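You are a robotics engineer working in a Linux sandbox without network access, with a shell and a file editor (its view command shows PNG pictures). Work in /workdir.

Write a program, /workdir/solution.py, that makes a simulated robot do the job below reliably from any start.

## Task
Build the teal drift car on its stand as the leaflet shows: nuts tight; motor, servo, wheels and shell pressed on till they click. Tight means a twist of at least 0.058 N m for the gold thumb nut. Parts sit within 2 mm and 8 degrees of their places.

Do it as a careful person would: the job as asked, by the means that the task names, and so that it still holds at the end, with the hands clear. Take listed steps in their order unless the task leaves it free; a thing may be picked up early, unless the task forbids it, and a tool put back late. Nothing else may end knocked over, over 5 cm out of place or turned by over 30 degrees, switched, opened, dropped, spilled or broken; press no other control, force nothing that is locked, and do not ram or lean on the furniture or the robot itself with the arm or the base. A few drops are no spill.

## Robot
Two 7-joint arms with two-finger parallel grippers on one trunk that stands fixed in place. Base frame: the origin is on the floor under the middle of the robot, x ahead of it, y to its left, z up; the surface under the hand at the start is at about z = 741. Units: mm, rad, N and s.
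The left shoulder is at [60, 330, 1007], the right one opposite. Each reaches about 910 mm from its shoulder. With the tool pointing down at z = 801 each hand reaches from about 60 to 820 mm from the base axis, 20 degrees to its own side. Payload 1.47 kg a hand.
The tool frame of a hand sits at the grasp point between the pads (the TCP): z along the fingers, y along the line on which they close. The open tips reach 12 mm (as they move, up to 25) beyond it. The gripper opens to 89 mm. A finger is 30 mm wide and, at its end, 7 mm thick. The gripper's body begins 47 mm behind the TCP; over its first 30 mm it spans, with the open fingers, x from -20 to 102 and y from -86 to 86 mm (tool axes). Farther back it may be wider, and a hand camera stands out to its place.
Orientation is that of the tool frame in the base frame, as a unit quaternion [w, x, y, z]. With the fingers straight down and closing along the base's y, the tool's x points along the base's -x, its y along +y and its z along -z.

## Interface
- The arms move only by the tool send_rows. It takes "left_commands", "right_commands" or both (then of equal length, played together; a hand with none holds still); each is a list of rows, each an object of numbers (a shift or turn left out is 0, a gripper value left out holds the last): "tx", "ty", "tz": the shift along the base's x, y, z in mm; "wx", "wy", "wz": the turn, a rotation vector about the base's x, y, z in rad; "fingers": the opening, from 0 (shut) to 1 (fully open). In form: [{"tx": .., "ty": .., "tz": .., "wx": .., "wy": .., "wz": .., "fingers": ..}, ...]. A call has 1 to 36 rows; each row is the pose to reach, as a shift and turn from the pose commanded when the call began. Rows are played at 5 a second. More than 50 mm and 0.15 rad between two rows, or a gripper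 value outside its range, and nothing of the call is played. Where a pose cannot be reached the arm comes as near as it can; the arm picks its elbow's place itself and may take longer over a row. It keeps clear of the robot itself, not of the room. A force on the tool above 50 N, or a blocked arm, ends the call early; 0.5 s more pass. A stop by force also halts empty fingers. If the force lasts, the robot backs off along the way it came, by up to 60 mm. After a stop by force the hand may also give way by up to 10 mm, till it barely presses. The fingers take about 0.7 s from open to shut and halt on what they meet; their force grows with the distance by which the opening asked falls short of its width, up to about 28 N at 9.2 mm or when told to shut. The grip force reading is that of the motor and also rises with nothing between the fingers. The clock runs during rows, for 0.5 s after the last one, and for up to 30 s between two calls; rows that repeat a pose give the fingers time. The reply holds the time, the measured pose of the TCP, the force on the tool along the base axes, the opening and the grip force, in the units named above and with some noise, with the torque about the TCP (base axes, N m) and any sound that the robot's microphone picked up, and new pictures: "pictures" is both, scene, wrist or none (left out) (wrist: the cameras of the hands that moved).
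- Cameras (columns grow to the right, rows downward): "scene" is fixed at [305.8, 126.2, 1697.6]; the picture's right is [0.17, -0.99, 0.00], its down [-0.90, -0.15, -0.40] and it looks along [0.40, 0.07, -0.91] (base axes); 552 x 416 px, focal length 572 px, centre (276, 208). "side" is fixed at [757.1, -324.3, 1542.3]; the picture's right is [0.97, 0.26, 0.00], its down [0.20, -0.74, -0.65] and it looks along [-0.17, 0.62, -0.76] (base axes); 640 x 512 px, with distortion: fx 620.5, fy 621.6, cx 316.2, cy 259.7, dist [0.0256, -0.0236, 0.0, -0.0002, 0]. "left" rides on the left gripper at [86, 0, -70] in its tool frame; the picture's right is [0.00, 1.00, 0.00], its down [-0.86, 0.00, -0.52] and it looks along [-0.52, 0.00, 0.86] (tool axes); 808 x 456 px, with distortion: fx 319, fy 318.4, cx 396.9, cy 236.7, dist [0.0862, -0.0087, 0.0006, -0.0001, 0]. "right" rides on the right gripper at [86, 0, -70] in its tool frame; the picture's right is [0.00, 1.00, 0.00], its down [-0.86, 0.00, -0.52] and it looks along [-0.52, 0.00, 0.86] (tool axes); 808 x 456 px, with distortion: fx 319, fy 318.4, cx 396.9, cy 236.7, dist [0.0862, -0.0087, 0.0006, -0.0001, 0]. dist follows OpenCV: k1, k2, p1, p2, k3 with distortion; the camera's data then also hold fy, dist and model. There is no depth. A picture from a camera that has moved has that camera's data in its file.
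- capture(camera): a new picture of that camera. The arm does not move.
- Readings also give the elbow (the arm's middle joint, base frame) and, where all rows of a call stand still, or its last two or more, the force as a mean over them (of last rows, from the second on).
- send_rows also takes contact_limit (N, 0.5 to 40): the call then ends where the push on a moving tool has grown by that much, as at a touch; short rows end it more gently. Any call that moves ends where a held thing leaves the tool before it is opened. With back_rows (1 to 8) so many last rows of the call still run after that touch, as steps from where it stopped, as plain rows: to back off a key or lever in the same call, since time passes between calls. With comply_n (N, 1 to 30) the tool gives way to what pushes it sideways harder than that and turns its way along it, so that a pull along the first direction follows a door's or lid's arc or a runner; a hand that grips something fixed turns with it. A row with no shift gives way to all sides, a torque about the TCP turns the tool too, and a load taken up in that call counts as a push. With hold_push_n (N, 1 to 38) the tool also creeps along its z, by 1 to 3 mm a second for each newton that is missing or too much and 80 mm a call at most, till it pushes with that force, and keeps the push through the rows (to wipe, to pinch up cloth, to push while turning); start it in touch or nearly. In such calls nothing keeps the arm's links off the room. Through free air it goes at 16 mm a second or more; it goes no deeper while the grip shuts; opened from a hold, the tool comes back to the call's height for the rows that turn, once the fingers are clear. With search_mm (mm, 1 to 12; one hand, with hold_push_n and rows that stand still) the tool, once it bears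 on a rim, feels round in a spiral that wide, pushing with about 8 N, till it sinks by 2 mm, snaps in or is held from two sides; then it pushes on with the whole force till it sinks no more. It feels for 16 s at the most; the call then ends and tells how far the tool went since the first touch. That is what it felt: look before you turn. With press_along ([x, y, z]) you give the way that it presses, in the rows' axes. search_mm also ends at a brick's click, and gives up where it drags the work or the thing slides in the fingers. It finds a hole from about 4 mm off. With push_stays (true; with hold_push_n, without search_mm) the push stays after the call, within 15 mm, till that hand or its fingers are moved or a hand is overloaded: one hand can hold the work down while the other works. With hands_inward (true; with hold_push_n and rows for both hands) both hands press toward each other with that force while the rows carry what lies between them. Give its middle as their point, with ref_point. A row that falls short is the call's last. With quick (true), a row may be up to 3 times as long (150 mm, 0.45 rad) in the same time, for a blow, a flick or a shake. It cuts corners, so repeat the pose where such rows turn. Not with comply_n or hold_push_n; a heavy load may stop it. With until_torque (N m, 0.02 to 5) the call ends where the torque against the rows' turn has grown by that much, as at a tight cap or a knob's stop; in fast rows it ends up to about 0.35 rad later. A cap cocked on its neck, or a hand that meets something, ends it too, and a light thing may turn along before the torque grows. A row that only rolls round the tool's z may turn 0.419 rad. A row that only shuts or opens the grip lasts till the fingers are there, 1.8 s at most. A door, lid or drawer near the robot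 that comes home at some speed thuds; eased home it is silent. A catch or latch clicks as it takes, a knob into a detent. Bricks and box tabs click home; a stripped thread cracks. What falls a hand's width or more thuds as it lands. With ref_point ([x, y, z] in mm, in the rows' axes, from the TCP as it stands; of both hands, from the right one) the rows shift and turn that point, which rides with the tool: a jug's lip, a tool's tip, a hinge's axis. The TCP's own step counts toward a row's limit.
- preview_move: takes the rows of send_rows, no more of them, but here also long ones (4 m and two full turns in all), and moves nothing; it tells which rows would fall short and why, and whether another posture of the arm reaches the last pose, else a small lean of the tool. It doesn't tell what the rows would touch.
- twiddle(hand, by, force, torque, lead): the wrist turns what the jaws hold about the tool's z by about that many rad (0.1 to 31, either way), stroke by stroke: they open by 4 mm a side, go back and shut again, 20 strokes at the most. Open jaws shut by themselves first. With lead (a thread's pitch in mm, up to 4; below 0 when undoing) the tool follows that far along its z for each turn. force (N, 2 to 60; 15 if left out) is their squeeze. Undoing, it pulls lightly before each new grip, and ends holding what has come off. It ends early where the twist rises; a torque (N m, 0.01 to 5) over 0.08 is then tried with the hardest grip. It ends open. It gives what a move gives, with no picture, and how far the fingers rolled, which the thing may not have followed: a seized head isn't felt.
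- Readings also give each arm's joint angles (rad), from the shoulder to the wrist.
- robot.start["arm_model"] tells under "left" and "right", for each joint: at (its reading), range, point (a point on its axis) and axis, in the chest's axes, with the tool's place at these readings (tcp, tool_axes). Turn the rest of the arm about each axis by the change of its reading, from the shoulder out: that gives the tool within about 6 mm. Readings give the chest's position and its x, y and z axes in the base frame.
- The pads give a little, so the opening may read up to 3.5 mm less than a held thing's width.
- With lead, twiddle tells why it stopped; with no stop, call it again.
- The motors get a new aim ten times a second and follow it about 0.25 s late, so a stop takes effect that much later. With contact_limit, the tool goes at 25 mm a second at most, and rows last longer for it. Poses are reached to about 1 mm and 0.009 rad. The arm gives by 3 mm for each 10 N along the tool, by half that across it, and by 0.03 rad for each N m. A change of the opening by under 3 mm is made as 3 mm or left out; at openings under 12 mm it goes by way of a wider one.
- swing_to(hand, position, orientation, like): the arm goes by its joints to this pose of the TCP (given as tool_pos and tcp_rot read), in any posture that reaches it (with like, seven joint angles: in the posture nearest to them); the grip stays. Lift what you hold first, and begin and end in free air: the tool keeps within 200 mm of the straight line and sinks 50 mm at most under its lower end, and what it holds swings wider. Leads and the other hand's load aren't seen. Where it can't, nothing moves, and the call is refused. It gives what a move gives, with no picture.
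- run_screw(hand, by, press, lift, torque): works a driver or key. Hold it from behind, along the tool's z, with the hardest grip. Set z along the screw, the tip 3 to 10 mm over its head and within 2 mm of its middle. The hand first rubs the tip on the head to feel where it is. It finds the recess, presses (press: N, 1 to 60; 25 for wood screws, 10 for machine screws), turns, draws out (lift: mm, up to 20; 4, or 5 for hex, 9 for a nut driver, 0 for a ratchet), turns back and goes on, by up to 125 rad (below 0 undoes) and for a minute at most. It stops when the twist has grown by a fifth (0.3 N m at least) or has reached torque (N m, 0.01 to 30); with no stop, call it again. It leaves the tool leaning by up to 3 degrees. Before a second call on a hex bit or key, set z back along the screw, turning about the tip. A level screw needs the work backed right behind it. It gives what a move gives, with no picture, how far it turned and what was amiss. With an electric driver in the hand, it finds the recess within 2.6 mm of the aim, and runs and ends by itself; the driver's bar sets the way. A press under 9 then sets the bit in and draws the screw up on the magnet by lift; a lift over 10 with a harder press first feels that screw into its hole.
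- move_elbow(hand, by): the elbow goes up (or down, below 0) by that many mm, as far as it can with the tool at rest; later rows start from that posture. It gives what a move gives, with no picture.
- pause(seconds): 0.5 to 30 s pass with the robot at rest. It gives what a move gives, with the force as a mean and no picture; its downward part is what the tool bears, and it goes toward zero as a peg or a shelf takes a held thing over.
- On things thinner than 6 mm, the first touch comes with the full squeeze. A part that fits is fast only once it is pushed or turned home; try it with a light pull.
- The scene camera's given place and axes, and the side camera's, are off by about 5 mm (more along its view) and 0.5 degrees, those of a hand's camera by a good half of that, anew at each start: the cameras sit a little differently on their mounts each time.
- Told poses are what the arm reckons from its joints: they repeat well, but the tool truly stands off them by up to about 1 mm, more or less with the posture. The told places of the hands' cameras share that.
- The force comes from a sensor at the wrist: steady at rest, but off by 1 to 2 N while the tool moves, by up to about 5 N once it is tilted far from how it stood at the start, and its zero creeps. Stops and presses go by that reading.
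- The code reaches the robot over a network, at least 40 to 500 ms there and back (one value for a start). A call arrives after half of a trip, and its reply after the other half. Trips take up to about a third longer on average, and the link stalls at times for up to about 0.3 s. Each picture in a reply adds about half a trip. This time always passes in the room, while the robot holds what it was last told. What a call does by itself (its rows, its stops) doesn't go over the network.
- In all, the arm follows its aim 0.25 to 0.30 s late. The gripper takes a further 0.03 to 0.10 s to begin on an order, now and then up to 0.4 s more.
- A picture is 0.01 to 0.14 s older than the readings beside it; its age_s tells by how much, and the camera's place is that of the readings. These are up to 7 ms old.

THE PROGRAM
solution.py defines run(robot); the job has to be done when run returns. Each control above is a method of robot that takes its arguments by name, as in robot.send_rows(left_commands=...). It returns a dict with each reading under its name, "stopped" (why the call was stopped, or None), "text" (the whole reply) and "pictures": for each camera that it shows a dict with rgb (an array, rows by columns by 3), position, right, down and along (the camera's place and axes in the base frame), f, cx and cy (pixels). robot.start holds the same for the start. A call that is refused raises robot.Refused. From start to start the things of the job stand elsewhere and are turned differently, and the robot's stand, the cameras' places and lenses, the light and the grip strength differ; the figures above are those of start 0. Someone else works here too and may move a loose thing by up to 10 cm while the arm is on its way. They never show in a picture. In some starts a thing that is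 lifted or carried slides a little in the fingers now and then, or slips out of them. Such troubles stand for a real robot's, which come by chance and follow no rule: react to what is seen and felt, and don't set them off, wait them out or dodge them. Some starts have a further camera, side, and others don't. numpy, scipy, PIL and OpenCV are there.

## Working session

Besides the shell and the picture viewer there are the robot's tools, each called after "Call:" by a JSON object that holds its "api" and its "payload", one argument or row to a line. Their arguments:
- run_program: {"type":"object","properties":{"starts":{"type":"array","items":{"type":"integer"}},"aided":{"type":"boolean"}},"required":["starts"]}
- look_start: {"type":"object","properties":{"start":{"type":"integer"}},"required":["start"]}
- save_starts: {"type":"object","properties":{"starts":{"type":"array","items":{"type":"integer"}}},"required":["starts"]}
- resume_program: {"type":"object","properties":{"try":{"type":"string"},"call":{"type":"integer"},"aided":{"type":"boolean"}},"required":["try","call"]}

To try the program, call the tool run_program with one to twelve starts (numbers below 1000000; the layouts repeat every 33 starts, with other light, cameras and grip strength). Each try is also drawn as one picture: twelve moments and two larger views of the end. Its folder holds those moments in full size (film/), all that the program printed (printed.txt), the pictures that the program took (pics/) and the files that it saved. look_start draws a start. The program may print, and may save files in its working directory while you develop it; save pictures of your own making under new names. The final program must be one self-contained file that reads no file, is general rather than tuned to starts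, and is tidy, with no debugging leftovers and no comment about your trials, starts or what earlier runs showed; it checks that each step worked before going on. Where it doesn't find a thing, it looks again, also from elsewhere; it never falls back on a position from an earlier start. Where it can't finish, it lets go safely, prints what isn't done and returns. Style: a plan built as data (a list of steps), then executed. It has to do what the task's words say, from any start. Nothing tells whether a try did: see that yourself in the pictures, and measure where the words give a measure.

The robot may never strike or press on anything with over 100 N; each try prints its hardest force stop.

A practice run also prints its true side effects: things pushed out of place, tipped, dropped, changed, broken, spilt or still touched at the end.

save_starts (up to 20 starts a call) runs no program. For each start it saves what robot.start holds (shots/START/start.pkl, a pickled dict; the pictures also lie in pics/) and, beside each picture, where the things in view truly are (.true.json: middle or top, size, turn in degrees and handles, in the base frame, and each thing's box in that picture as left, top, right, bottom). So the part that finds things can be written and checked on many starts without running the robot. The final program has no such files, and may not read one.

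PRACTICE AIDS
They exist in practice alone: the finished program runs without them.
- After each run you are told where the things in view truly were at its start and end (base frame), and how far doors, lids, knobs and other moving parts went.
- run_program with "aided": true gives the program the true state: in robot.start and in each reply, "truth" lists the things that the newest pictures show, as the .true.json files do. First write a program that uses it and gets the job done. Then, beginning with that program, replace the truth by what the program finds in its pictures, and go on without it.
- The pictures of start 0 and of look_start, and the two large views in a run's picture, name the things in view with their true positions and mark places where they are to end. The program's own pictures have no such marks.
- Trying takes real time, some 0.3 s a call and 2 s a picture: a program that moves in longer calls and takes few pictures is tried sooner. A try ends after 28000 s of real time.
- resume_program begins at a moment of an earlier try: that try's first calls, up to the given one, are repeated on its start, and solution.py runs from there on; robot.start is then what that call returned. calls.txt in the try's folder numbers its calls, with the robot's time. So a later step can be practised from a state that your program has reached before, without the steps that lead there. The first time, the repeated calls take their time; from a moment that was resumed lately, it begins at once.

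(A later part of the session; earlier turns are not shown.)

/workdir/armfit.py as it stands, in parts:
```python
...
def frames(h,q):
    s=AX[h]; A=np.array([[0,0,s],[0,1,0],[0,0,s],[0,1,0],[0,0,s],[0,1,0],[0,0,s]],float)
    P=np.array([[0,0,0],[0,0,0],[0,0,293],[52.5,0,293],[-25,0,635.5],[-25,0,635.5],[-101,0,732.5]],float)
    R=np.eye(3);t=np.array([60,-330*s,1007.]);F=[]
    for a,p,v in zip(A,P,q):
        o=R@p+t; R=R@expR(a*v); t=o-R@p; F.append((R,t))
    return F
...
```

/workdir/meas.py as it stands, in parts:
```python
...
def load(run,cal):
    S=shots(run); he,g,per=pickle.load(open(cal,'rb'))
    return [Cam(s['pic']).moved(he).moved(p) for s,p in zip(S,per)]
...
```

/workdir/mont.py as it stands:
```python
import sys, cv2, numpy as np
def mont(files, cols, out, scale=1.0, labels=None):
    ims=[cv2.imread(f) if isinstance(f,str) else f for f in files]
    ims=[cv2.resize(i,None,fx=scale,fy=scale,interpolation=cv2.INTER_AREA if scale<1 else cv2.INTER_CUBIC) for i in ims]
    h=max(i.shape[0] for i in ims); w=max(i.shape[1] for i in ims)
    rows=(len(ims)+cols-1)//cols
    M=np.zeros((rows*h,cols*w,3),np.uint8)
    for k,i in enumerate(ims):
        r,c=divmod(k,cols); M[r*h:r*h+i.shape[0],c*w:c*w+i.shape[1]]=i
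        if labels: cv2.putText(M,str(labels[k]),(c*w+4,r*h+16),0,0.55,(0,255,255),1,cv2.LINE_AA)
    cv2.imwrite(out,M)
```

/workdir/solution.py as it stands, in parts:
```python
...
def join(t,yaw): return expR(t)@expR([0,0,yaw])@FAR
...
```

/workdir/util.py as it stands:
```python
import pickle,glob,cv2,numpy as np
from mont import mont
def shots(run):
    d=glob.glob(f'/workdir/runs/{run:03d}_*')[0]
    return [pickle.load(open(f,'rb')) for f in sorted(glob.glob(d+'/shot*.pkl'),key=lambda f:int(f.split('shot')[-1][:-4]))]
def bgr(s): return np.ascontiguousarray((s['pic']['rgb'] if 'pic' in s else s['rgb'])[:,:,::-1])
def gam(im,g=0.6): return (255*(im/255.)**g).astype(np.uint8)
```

View /workdir/v/m.png

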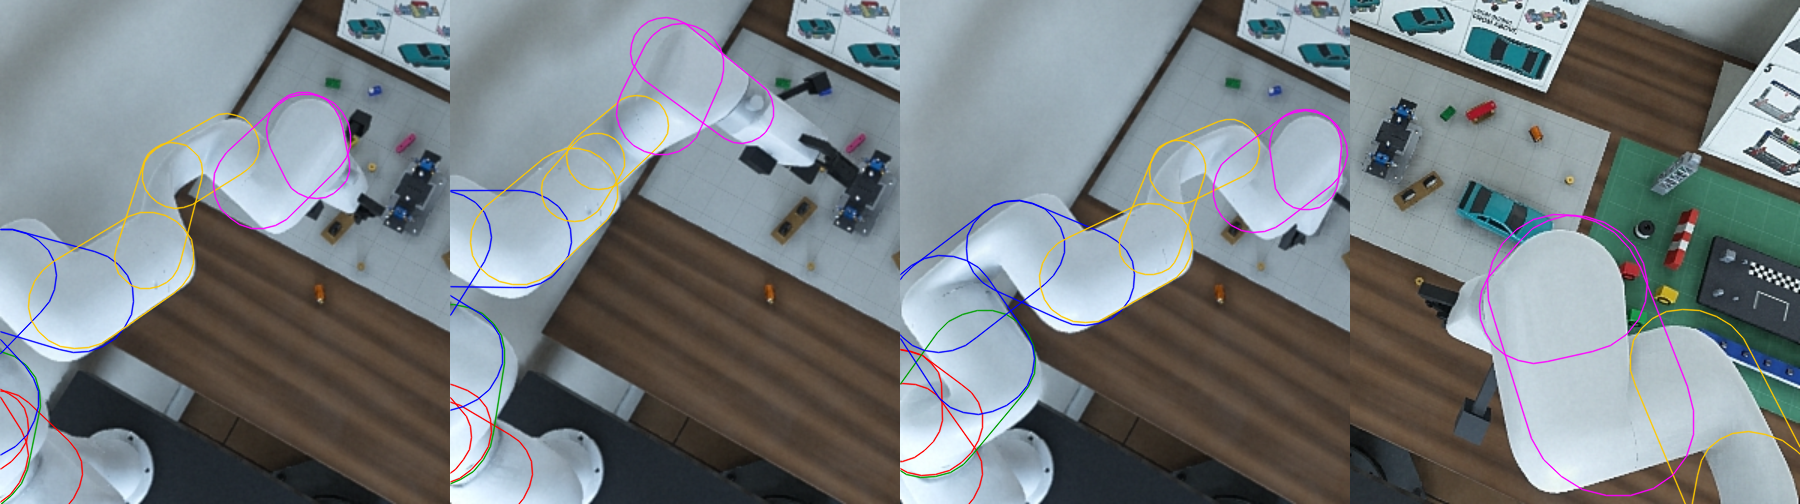

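View /workdir/v/m2.png

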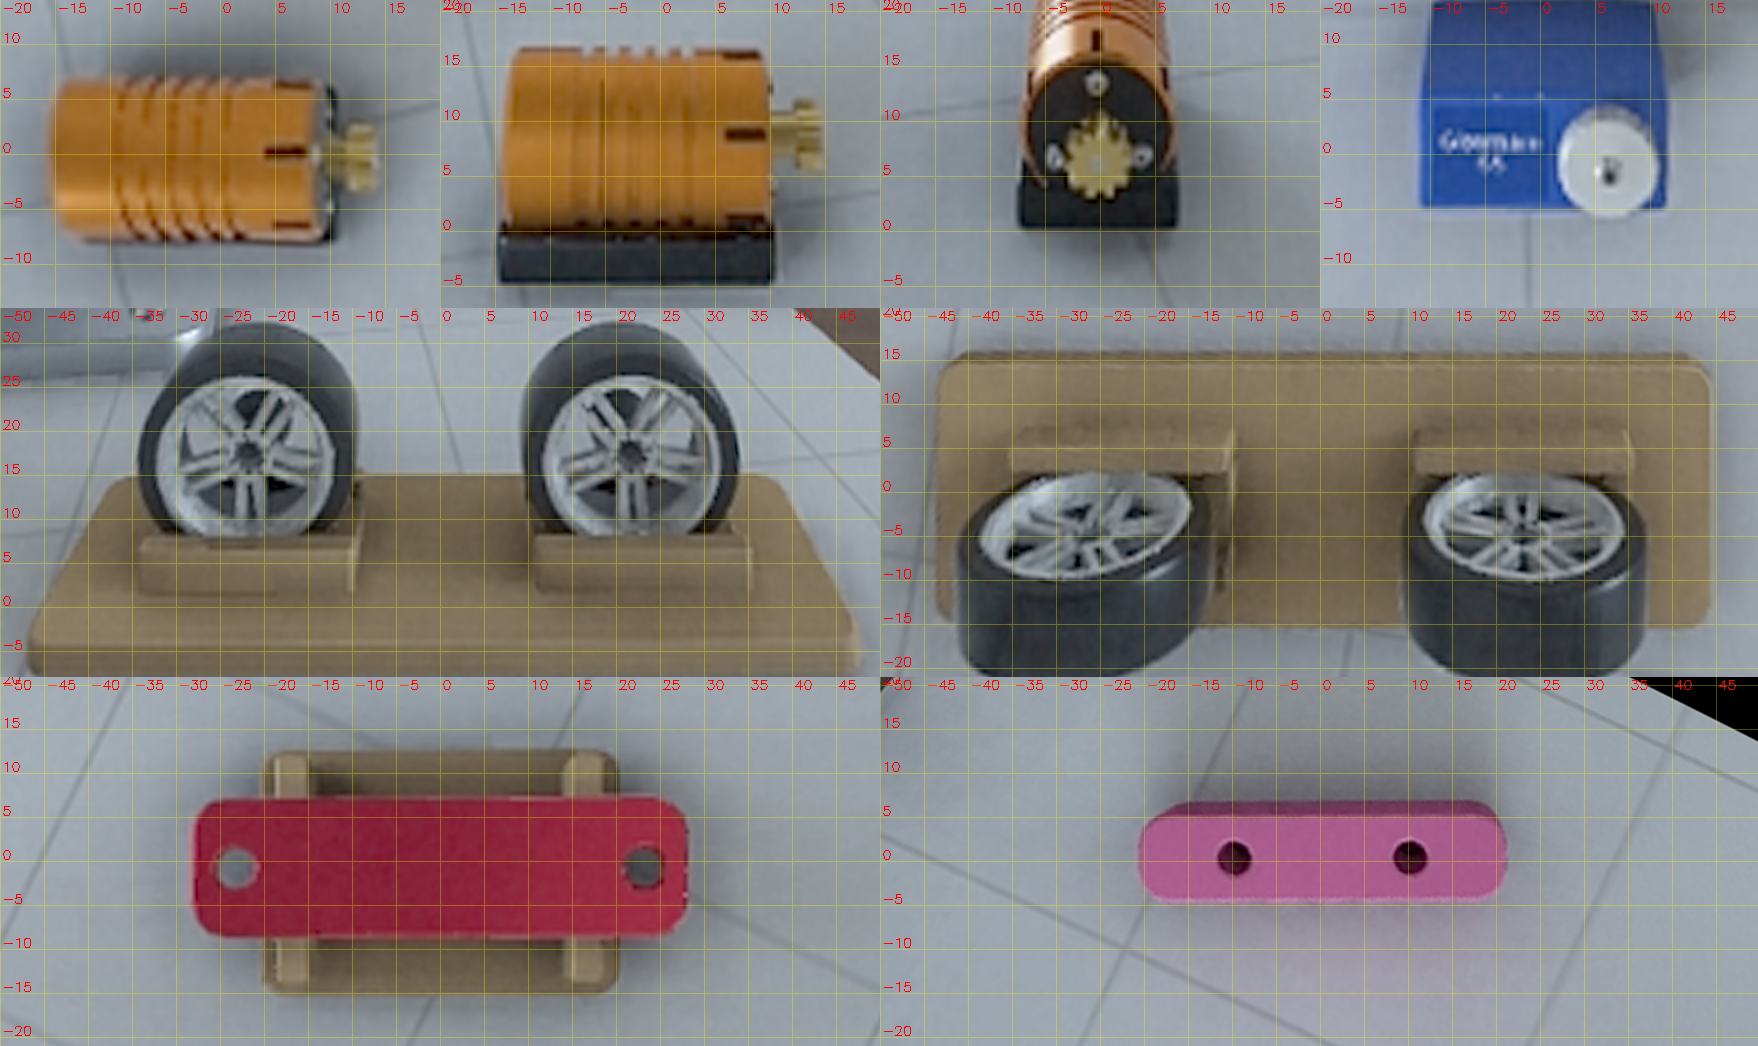

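```bash
cd /workdir
mkdir -p src; cat > src/a_geom.py <<'E'
"""Builds the teal drift car on its stand, in the order of the leaflet.

Lengths are mm and angles rad; poses are 4x4 matrices in the base frame unless said otherwise.
The car's frame has x from the bumper to the motor, z up and its origin under the chassis plate.
"""
import itertools
from dataclasses import dataclass, field

import cv2
import numpy as np
from scipy.ndimage import map_coordinates
from scipy.spatial.transform import Rotation

X, Y, Z = np.eye(3)
DEG = np.pi / 180


class Trouble(Exception):
    """A step did not go as planned."""


# ---------------------------------------------------------------- geometry

def rot(vector):
    return cv2.Rodrigues(np.asarray(vector, float))[0]


def rotvec(matrix):
    return Rotation.from_matrix(matrix[:3, :3]).as_rotvec()


def pose(place=(0, 0, 0), turn=(0, 0, 0)):
    """A pose from a place and a rotation vector or matrix."""
    result = np.eye(4)
    result[:3, :3] = turn if np.ndim(turn) == 2 else rot(turn)
    result[:3, 3] = place
    return result


def inv(frame):
    return pose(-frame[:3, :3].T @ frame[:3, 3], frame[:3, :3].T)


def apply(frame, points):
    return np.asarray(points, float) @ frame[:3, :3].T + frame[:3, 3]


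def shifted(frame, by):
    return pose(by) @ frame


def nudged(frame, step):
    """The pose after a small step in its own axes: three mm, then three hundredths of a rad."""
    return frame @ pose(step[:3], np.asarray(step[3:6]) / 100)


def step_between(first, second):
    relative = inv(first) @ second
    return np.r_[relative[:3, 3], 100 * rotvec(relative)]


def gap(first, second):
    """Distance and angle between two poses."""
    step = step_between(first, second)
    return np.linalg.norm(step[:3]), np.linalg.norm(step[3:]) / 100


def unit(vectors):
    return vectors / (np.linalg.norm(vectors, axis=-1, keepdims=True) + 1e-12)


def orthonormal(matrix):
    left, _, right = np.linalg.svd(matrix)
    return left @ right


def heading(direction):
    return np.arctan2(direction[1], direction[0])


# ---------------------------------------------------------------- shapes

@dataclass
class Solid:
    """A convex prism: an outline drawn out along an axis."""
    outline: np.ndarray
    low: float
    high: float
    colour: str
    axis: int = 2
    curved: bool = False

    def corners(self):
        rings = [np.c_[self.outline, np.full(len(self.outline), level)] for level in (self.low, self.high)]
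        return np.roll(np.vstack(rings), self.axis + 1, axis=1)

    def faces(self):
        n = len(self.outline)
        sides = [[k, (k + 1) % n, n + (k + 1) % n, n + k] for k in range(n)]
        return sides + [list(range(n))[::-1], list(range(n, 2 * n))]


def block(xs, ys, zs, colour):
    (x0, x1), (y0, y1), (z0, z1) = sorted(xs), sorted(ys), sorted(zs)
    return Solid(np.array([[x0, y0], [x1, y0], [x1, y1], [x0, y1]], float), z0, z1, colour)


def rod(centre, radius, span, colour, axis=2, sides=24):
    """A cylinder along an axis; the centre's own coordinate on that axis is not used."""
    angles = (np.arange(sides) + 0.5) * 2 * np.pi / sides
    middle = np.roll(centre, -axis - 1)[:2]
    return Solid(middle + radius * np.c_[np.cos(angles), np.sin(angles)], *sorted(span), colour, axis, True)


def slab(half_x, half_y, radius, zs, colour):
    """A plate with rounded corners."""
    angles = np.linspace(0, np.pi / 2, 5)
    arcs = [np.array([sx * (half_x - radius), sy * (half_y - radius)])
            + radius * np.c_[np.cos(angles + k * np.pi / 2), np.sin(angles + k * np.pi / 2)]
            for k, (sx, sy) in enumerate(((1, 1), (-1, 1), (-1, -1), (1, -1)))]
    return Solid(np.vstack(arcs), *zs, colour, 2, True)


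def both(half):
    return -half, half


class Shape:
    """Solids with points sampled along their edges; those given as `screens` only hide edges."""

    def __init__(self, solids, screens=(), spacing=1.0):
        self.solids = list(solids) + list(screens)
        self.planes, corners, samples = [], [], []
        for number, solid in enumerate(self.solids):
            points, faces, first = solid.corners(), solid.faces(), sum(map(len, corners))
            normals = unit(np.array([np.cross(points[f[1]] - points[f[0]], points[f[2]] - points[f[1]])
                                     for f in faces]))
            self.planes.append((normals, np.array([n @ points[f[0]] for n, f in zip(normals, faces)])))
            corners.append(points)
            n = len(solid.outline)
            for k in range(n if number < len(solids) else 0):
                after = (k + 1) % n
                for a, b, face, soft in ((k, after, n, False), (n + k, n + after, n + 1, False),
                                         (k, n + k, (k - 1) % n, solid.curved)):
                    count = max(1, round(np.linalg.norm(points[a] - points[b]) / spacing))
                    samples += [(first + a, first + b, (i + 0.5) / count, soft, *normals[k], *normals[face])
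                                for i in range(count)]
        samples = np.array(samples)
        self.corners = np.vstack(corners)
        self.ends, self.share = samples[:, :2].astype(int), samples[:, 2:3]
        self.soft, self.normals = samples[:, 3] > 0, samples[:, 4:].reshape(-1, 2, 3)
        starts, stops = self.corners[self.ends[:, 0]], self.corners[self.ends[:, 1]]
        self.points, self.tangents = starts + self.share * (stops - starts), unit(stops - starts)
        self.bounds = np.array([self.corners.min(0), self.corners.max(0)])

    def hides(self, points, eye):
        """Which of the points lie behind or inside a solid, seen from the eye."""
        hidden = np.zeros(len(points), bool)
        rays = eye - points
        for normals, offsets in self.planes:
            rate, room = rays @ normals.T, offsets - 0.05 - points @ normals.T
            reach = room / np.where(abs(rate) < 1e-9, 1e-9, rate)
            enter = np.where(rate < 0, reach, 0).max(1)
            hidden |= np.maximum(enter, 0) < np.where(rate >= 0, reach, 1).min(1)
        return hidden

    def seen_edges(self, eye):
        """The edge samples that show from the eye, and which of them are on a solid's outline."""
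        facing = np.einsum('nkc,nc->nk', self.normals, eye - self.points) > 0
        outline = facing[:, 0] ^ facing[:, 1]
        index = np.flatnonzero(outline | (facing[:, 0] & ~self.soft))
        index = index[~self.hides(self.points[index], eye)]
        return index, outline[index]

    def boxes(self):
        """The bounding box of each solid, as (low, high) corners."""
        return [(s.corners().min(0), s.corners().max(0)) for s in self.solids]

E
cat > src/b_view.py <<'E'

# ---------------------------------------------------------------- pictures

class View:
    """A picture with its camera; `mount` corrects the told camera pose."""

    def __init__(self, picture, mount=np.eye(4)):
        axes = np.array([picture['right'], picture['down'], picture['along']], float).T
        self.told = pose(picture['position'], orthonormal(axes))
        self.frame = self.told @ mount
        self.rgb = np.asarray(picture['rgb'])[:, :, :3]
        self.focal = np.array([picture['f'], picture.get('fy') or picture['f']], float)
        self.centre = np.array([picture['cx'], picture['cy']], float)
        self.dist = np.zeros(5) if picture.get('dist') is None else np.array(picture['dist'], float)
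        self.size = np.array(self.rgb.shape[1::-1])
        self.screens = []
        self.cache = {}

    @property
    def eye(self):
        return self.frame[:3, 3]

    def project(self, points, frame=None):
        frame = self.frame if frame is None else frame
        local = (np.asarray(points, float) - frame[:3, 3]) @ frame[:3, :3]
        flat = np.clip(local[..., :2] / np.maximum(local[..., 2:], 1e-3), -1.8, 1.8)
        x, y = flat[..., 0], flat[..., 1]
        k1, k2, p1, p2, k3 = self.dist
        r2 = x * x + y * y
        gain = 1 + r2 * (k1 + r2 * (k2 + r2 * k3))
        bent = np.stack([x * gain + 2 * p1 * x * y + p2 * (r2 + 2 * x * x),
                         y * gain + p1 * (r2 + 2 * y * y) + 2 * p2 * x * y], -1)
        return bent * self.focal + self.centre

    def on_level(self, pixels, z):
        """Where the rays through these pixels meet a level plane."""
        lens = np.array([[self.focal[0], 0, self.centre[0]], [0, self.focal[1], self.centre[1]], [0, 0, 1]])
        flat = cv2.undistortPointsIter(np.asarray(pixels, float).reshape(-1, 1, 2), lens, self.dist,
                                       None, None, (3, 30, 1e-8)).reshape(-1, 2)
        rays = np.c_[flat, np.ones(len(flat))] @ self.frame[:3, :3].T
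        return self.eye + rays * ((z - self.eye[2]) / np.minimum(rays[:, 2], -1e-3))[:, None]

    def scale(self, points):
        """Pixels for each mm at these points."""
        return self.focal[0] / np.maximum((points - self.eye) @ self.frame[:3, 2], 1)

    def shows(self, points, border=4):
        """Which of the points are in the picture and not behind one of its screens."""
        points = np.atleast_2d(points)
        pixels = self.project(points)
        shown = ((pixels > border) & (pixels < self.size - 1 - border)).all(-1)
        for shape, frame in self.screens:
            index = np.flatnonzero(shown)
            back = inv(frame)
            shown[index] = ~shape.hides(apply(back, points[index]), apply(back, self.eye))
        return shown

    def smooth(self):
        if 'smooth' not in self.cache:
            self.cache['smooth'] = cv2.GaussianBlur(self.rgb.astype(np.float32), (0, 0), 0.6)
        return self.cache['smooth']


def profiles(image, pixels, normals, offsets, along=(-1.5, 0, 1.5)):
    """The image sampled across an edge at each pixel, averaged along the edge."""
    tangents = normals[:, ::-1] * [1, -1]
    total = 0
    for side in along:
        at = (pixels + side * tangents)[:, None] + offsets[..., None] * normals[:, None]
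        at = at.astype(np.float32)
        total = total + cv2.remap(image, at[..., 0], at[..., 1], cv2.INTER_CUBIC, borderMode=cv2.BORDER_REPLICATE)
    return total / len(along)


def image_normals(view, points, tangents):
    pixels = view.project(points)
    run = view.project(points + 0.1 * tangents) - pixels
    return pixels, unit(run)[:, ::-1] * [-1, 1], np.linalg.norm(run, axis=1) * 10 / view.scale(points)


def find_edges(view, points, tangents, reach):
    """Looks up to `reach` px across each edge sample: the pixels found, their normals and their weights."""
    pixels, normals, length = image_normals(view, points, tangents)
    offsets = np.arange(-np.ceil(reach) - 1.5, np.ceil(reach) + 1.6, 0.5)
    colours = profiles(view.smooth(), pixels, normals, offsets[None])
    change = np.linalg.norm(colours[:, 2:] - colours[:, :-2], axis=2)
    level = cv2.blur(colours.max(2), (5, 1))[:, 1:-1]
    offsets = offsets[1:-1]
    middle = change[:, 1:-1]
    strength = middle / np.sqrt(level[:, 1:-1] + 15)
    peaks = (middle >= change[:, :-2]) & (middle > change[:, 2:])
    liking = np.sqrt(strength) * peaks * np.exp(-0.5 * (offsets[1:-1] / (0.7 * reach)) ** 2)
    best, rows = liking.argmax(1), np.arange(len(points))
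    before, peak, after = (change[rows, best + k] for k in range(3))
    found = offsets[best + 1] + 0.25 * (before - after) / np.minimum(before - 2 * peak + after, -1e-6)
    weights = np.clip(strength[rows, best] - 0.25, 0, 1) * peaks[rows, best] * (abs(found) <= reach)
    return pixels + np.clip(found, -reach, reach)[:, None] * normals, normals, weights * (length > 0.25)


def jacobian(residuals, size):
    here = residuals(np.zeros(size))
    return here, np.array([(residuals(1e-3 * e) - here) * 1e3 for e in np.eye(size)]).T


def fit_edges(views, shape, start, spread, reaches=(5, 3, 2, 1.5), prior=None):
    """Refines a pose on the edges in the views.

    `spread` says how far the pose may be from `prior`, in the units of `nudged`; a row of it for each
    freedom that has its own direction. Returns the pose and the share of the outline that was found.
    """
    frame, prior = start, start if prior is None else prior
    freedoms = np.diag(spread) if np.ndim(spread) == 1 else np.asarray(spread)
    stiffness = np.linalg.inv(freedoms.T @ freedoms + 1e-8 * np.eye(6))
    samples = []
    for view in views:
        index, outline = shape.seen_edges(apply(inv(frame), view.eye))
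        shown = view.shows(apply(frame, shape.points[index]))
        if shown.sum() > 8:
            samples.append((view, shape.points[index[shown]], shape.tangents[index[shown]], outline[shown]))
    if not samples:
        return start, 0.0
    outline = np.concatenate([s[3] for s in samples])
    for reach in reaches:
        found = [find_edges(view, apply(frame, points), tangents @ frame[:3, :3].T, reach)
                 for view, points, tangents, _ in samples]
        weights = np.concatenate([f[2] for f in found])

        def residuals(step):
            moved = nudged(frame, step)
            return np.concatenate([((view.project(apply(moved, points)) - pixels) * normals).sum(1)
                                   for (view, points, _, _), (pixels, normals, _) in zip(samples, found)])

        errors, slopes = jacobian(residuals, 6)
        off, step = step_between(prior, frame), np.zeros(6)
        for tolerance in np.geomspace(reach, max(0.25 * reach, 0.4), 6):
            trust = weights * np.where(outline, 1, 0.3) / (1 + ((errors + slopes @ step) / tolerance) ** 2) ** 2
            weighted = slopes.T * trust / 0.8 ** 2
            step = -np.linalg.solve(weighted @ slopes + stiffness, weighted @ errors + stiffness @ off)
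        frame, errors = nudged(frame, step), errors + slopes @ step
    return frame, float(np.mean(((weights > 0.1) & (abs(errors) < 0.9))[outline]))

E
cat > dims.py <<'E'
import sys
exec(open('src/a_geom.py').read()); exec(open('src/b_view.py').read())
from util import *
np.set_printoptions(precision=2,suppress=True,linewidth=200)
def views(run,per=None):
    he,g,p=pickle.load(open('cal5.pkl','rb')); S=shots(run)
    return [View(s['pic'],nudged(nudged(np.eye(4),he),p[i] if run==5 else np.zeros(6))) for i,s in enumerate(S)]
def fitdims(V,build,par,T,sig=0.5,tsig=(2,2,1,.3,.3,2),reaches=(3,2,1.5,1.2,1.2,1.0),vsig=None):
    keys=list(par); x0=np.array([par[k] for k in keys],float); x=x0.copy(); T0=T; n=len(keys); nv=len(V); dv=np.zeros((nv,3))
    for reach in reaches:
        sh=build(**dict(zip(keys,x))); dP=[]
        for e in np.eye(n):
            c=build(**dict(zip(keys,x+1e-3*e))).corners; d=(c-sh.corners)*1e3
            dP.append(d[sh.ends[:,0]]*(1-sh.share)+d[sh.ends[:,1]]*sh.share)
        dP=np.array(dP); J=[];E=[];W=[]
        for k,v in enumerate(V):
            idx,o=sh.seen_edges(apply(inv(T),v.eye)); m=v.shows(apply(T,sh.points[idx])); idx=idx[m];o=o[m]
            if len(idx)<10: continue
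            px,nr,w=find_edges(v,apply(T,sh.points[idx])+dv[k],sh.tangents[idx]@T[:3,:3].T,reach)
            f=lambda s:((v.project(apply(nudged(T,s[:6]),sh.points[idx]+np.tensordot(s[9:],dP[:,idx],1))+dv[k]+s[6:9])-px)*nr).sum(1)
            e,j=jacobian(f,9+n); jj=np.zeros((len(e),6+n+3*nv)); jj[:,:6]=j[:,:6]; jj[:,6:6+n]=j[:,9:]; jj[:,6+n+3*k:9+n+3*k]=j[:,6:9]
            J.append(jj);E.append(e);W.append(w*np.where(o,1,.5))
        J=np.vstack(J);E=np.concatenate(E);W=np.concatenate(W)
        pw=1/np.r_[tsig,np.full(n,sig),np.full(3*nv,vsig or 0.12)]**2; off=np.r_[step_between(T0,T),x-x0,dv.ravel()]; s=np.zeros(len(pw))
        for tol in np.geomspace(reach,.35,6):
            w=W/(1+((E+J@s)/tol)**2)**2/.5**2; H=(J.T*w)@J+np.diag(pw); s=-np.linalg.solve(H,(J.T*w)@E+pw*off)
        T=nudged(T,s[:6]); x=x+s[6:6+n]; dv+=s[6+n:].reshape(-1,3)
    sd=np.sqrt(np.diag(np.linalg.inv(H)))[6:6+n]
    print('pose',T[:3,3],rotvec(T)/DEG,'mad',np.median(abs((E+J@s)[W>.2])).round(3))
    print(', '.join(f'{k}={v:.2f}'+('?' if s>.12 else '') for k,v,s in zip(keys,x,sd)))
    return build(**dict(zip(keys,x))),T
def overlay(v,sh,T,sc=3,pad=12,g=0.7):
    idx,o=sh.seen_edges(apply(inv(T),v.eye)); P=apply(T,sh.points[idx]); px=v.project(P); m=v.shows(P)
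    if m.sum()==0: return np.zeros((10,10,3),np.uint8)
    lo=np.maximum(px[m].min(0)-pad,0).astype(int); hi=np.minimum(px[m].max(0)+pad,v.size).astype(int)
    im=cv2.resize(gam(v.rgb[lo[1]:hi[1],lo[0]:hi[0],::-1],g),None,fx=sc,fy=sc,interpolation=cv2.INTER_CUBIC)
    for p,oo in zip(px[m],o[m]): cv2.circle(im,tuple((((p-lo+.5)*sc-.5)*16).astype(int)),12,(0,255,0) if oo else (0,255,255),-1,cv2.LINE_AA,4)
    return im
E
cat > dim_ch.py <<'E'
from dims import *
P=dict(th=1.6,hl=72.5,hw=15,fw=16.5,fx=-62,w0=-17,w1=21,ww=25,hr=4.6,wt=1.0,sx=-32,sw=5.8,sl=11.8,bx=-5.5,bw=7.8,bl=21.8,ex=13,ew=7.8,el=13.3,mx=62.5,mw=7.8,ml=12.3,my=0,
 f0=-51.5,f1=-39.5,r0=39.5,r1=52.5,by=9,bz=14.5,pf=-45.8,pr=49.8,prad=2.6,pz=24.5,s0=-18.8,s1=27.8,hz=12.7,hrad=3,srad=1.8,sz=23,px=-67.3,py=10,pinr=1.25,pinz=12,
 af=-45.8,ar=45.8,az=8,d0=20,d1=22.5,dr=4,str_=1.5,st=29,k0=17,kw=2.5,kz=13,kl=3,gx=53,gz=9,gr=6.5,g0=-15,g1=-13,c0=25.3,c1=28.3,cz=4,cx0=-20.5,cx1=24.5)
def build(**p):
    g=type('P',(),p); S=[]
    S+=[block(both(g.hl),both(g.hw),(0,g.th),'dark'),block((-g.hl,g.fx),both(g.fw),(0,g.th),'dark'),block((g.w0,g.w1),both(g.ww),(0,g.th),'dark')]
    for x,w,l,y in ((g.sx,g.sw,g.sl,0),(g.bx,g.bw,g.bl,0),(g.ex,g.ew,g.el,0),(g.mx,g.mw,g.ml,g.my)):
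        for s in (-1,1):
            S+=[block((x+s*w,x+s*(w+g.wt)),(y-l-g.wt,y+l+g.wt),(g.th-.3,g.hr),'dark'),block((x-w-.3,x+w+.3),(y+s*l,y+s*(l+g.wt)),(g.th-.3,g.hr),'dark')]
    S+=[block((g.f0,g.f1),both(g.by),(g.th,g.bz),'blue'),block((g.r0,g.r1),both(g.by),(g.th,g.bz),'blue')]
    S+=[rod((x,0,0),g.prad,(g.bz,g.pz),'black') for x in (g.pf,g.pr)]
    for x in (g.s0,g.s1): S+=[rod((x,0,0),g.hrad,(g.th,g.hz),'blue'),rod((x,0,0),g.srad,(g.hz,g.sz),'white')]
    for s in (-1,1):
        S+=[rod((g.px,s*g.py,0),g.pinr,(g.th,g.pinz),'white'),block((g.cx0,g.cx1),(s*g.c0,s*g.c1),(-4,g.cz),'white')]
        for x in (g.af,g.ar): S+=[rod((x,0,g.az),g.dr,(s*g.d0,s*g.d1),'white',1),rod((x,0,g.az),g.str_,(s*g.d1,s*g.st),'white',1),block((x-g.kw,x+g.kw),(s*g.k0,s*g.d0),(g.kl,g.kz),'blue')]
    S+=[rod((g.gx,0,g.gz),g.gr,(g.g0,g.g1),'white',1)]
    return Shape(S)
V=views(5); T=pose((655.5,125,797))
use=[V[i] for i in (1,2,3,4,5,6,7,8,9,10,11,12,13,14,15,16,17,18,19,20,21,22,23)]
sh,T=fitdims(use,build,P,T,sig=0.8,tsig=(1,1,.5,.3,.3,1),reaches=(4,3,2,1.5,1.2,1.0))
mont([overlay(V[i],sh,T,2.3) for i in (15,20)],1,'v/m.png')
E
time python3 dim_ch.py
```

```text
pose [655.62 125.12 796.95] [ 0.02  0.01 -0.07] mad 0.22
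th=1.86, hl=72.43, hw=14.92, fw=16.92, fx=-61.46, w0=-17.18, w1=21.35, ww=24.95, hr=5.32, wt=1.08, sx=-32.07, sw=6.01, sl=12.01, bx=-5.61, bw=7.79, bl=22.02, ex=12.89, ew=7.96, el=13.48, mx=62.47, mw=7.97, ml=12.48, my=0.04, f0=-52.05, f1=-38.60, r0=39.37, r1=52.42, by=8.88, bz=14.88, pf=-46.04, pr=49.44, prad=2.70, pz=24.42, s0=-19.06, s1=27.42, hz=13.57, hrad=3.27, srad=2.00, sz=22.54, px=-67.55, py=9.99, pinr=1.57, pinz=12.18, af=-46.03, ar=44.97, az=9.38, d0=19.00, d1=21.52, dr=3.80, str_=1.18, st=26.75, k0=16.20, kw=2.32, kz=14.84, kl=2.60, gx=53.16, gz=9.25, gr=7.09, g0=-14.58, g1=-14.03, c0=25.49, c1=28.97, cz=3.28, cx0=-21.13, cx1=25.08
real	1m20.265s
user	2m8.875s
sys	0m1.540s
```

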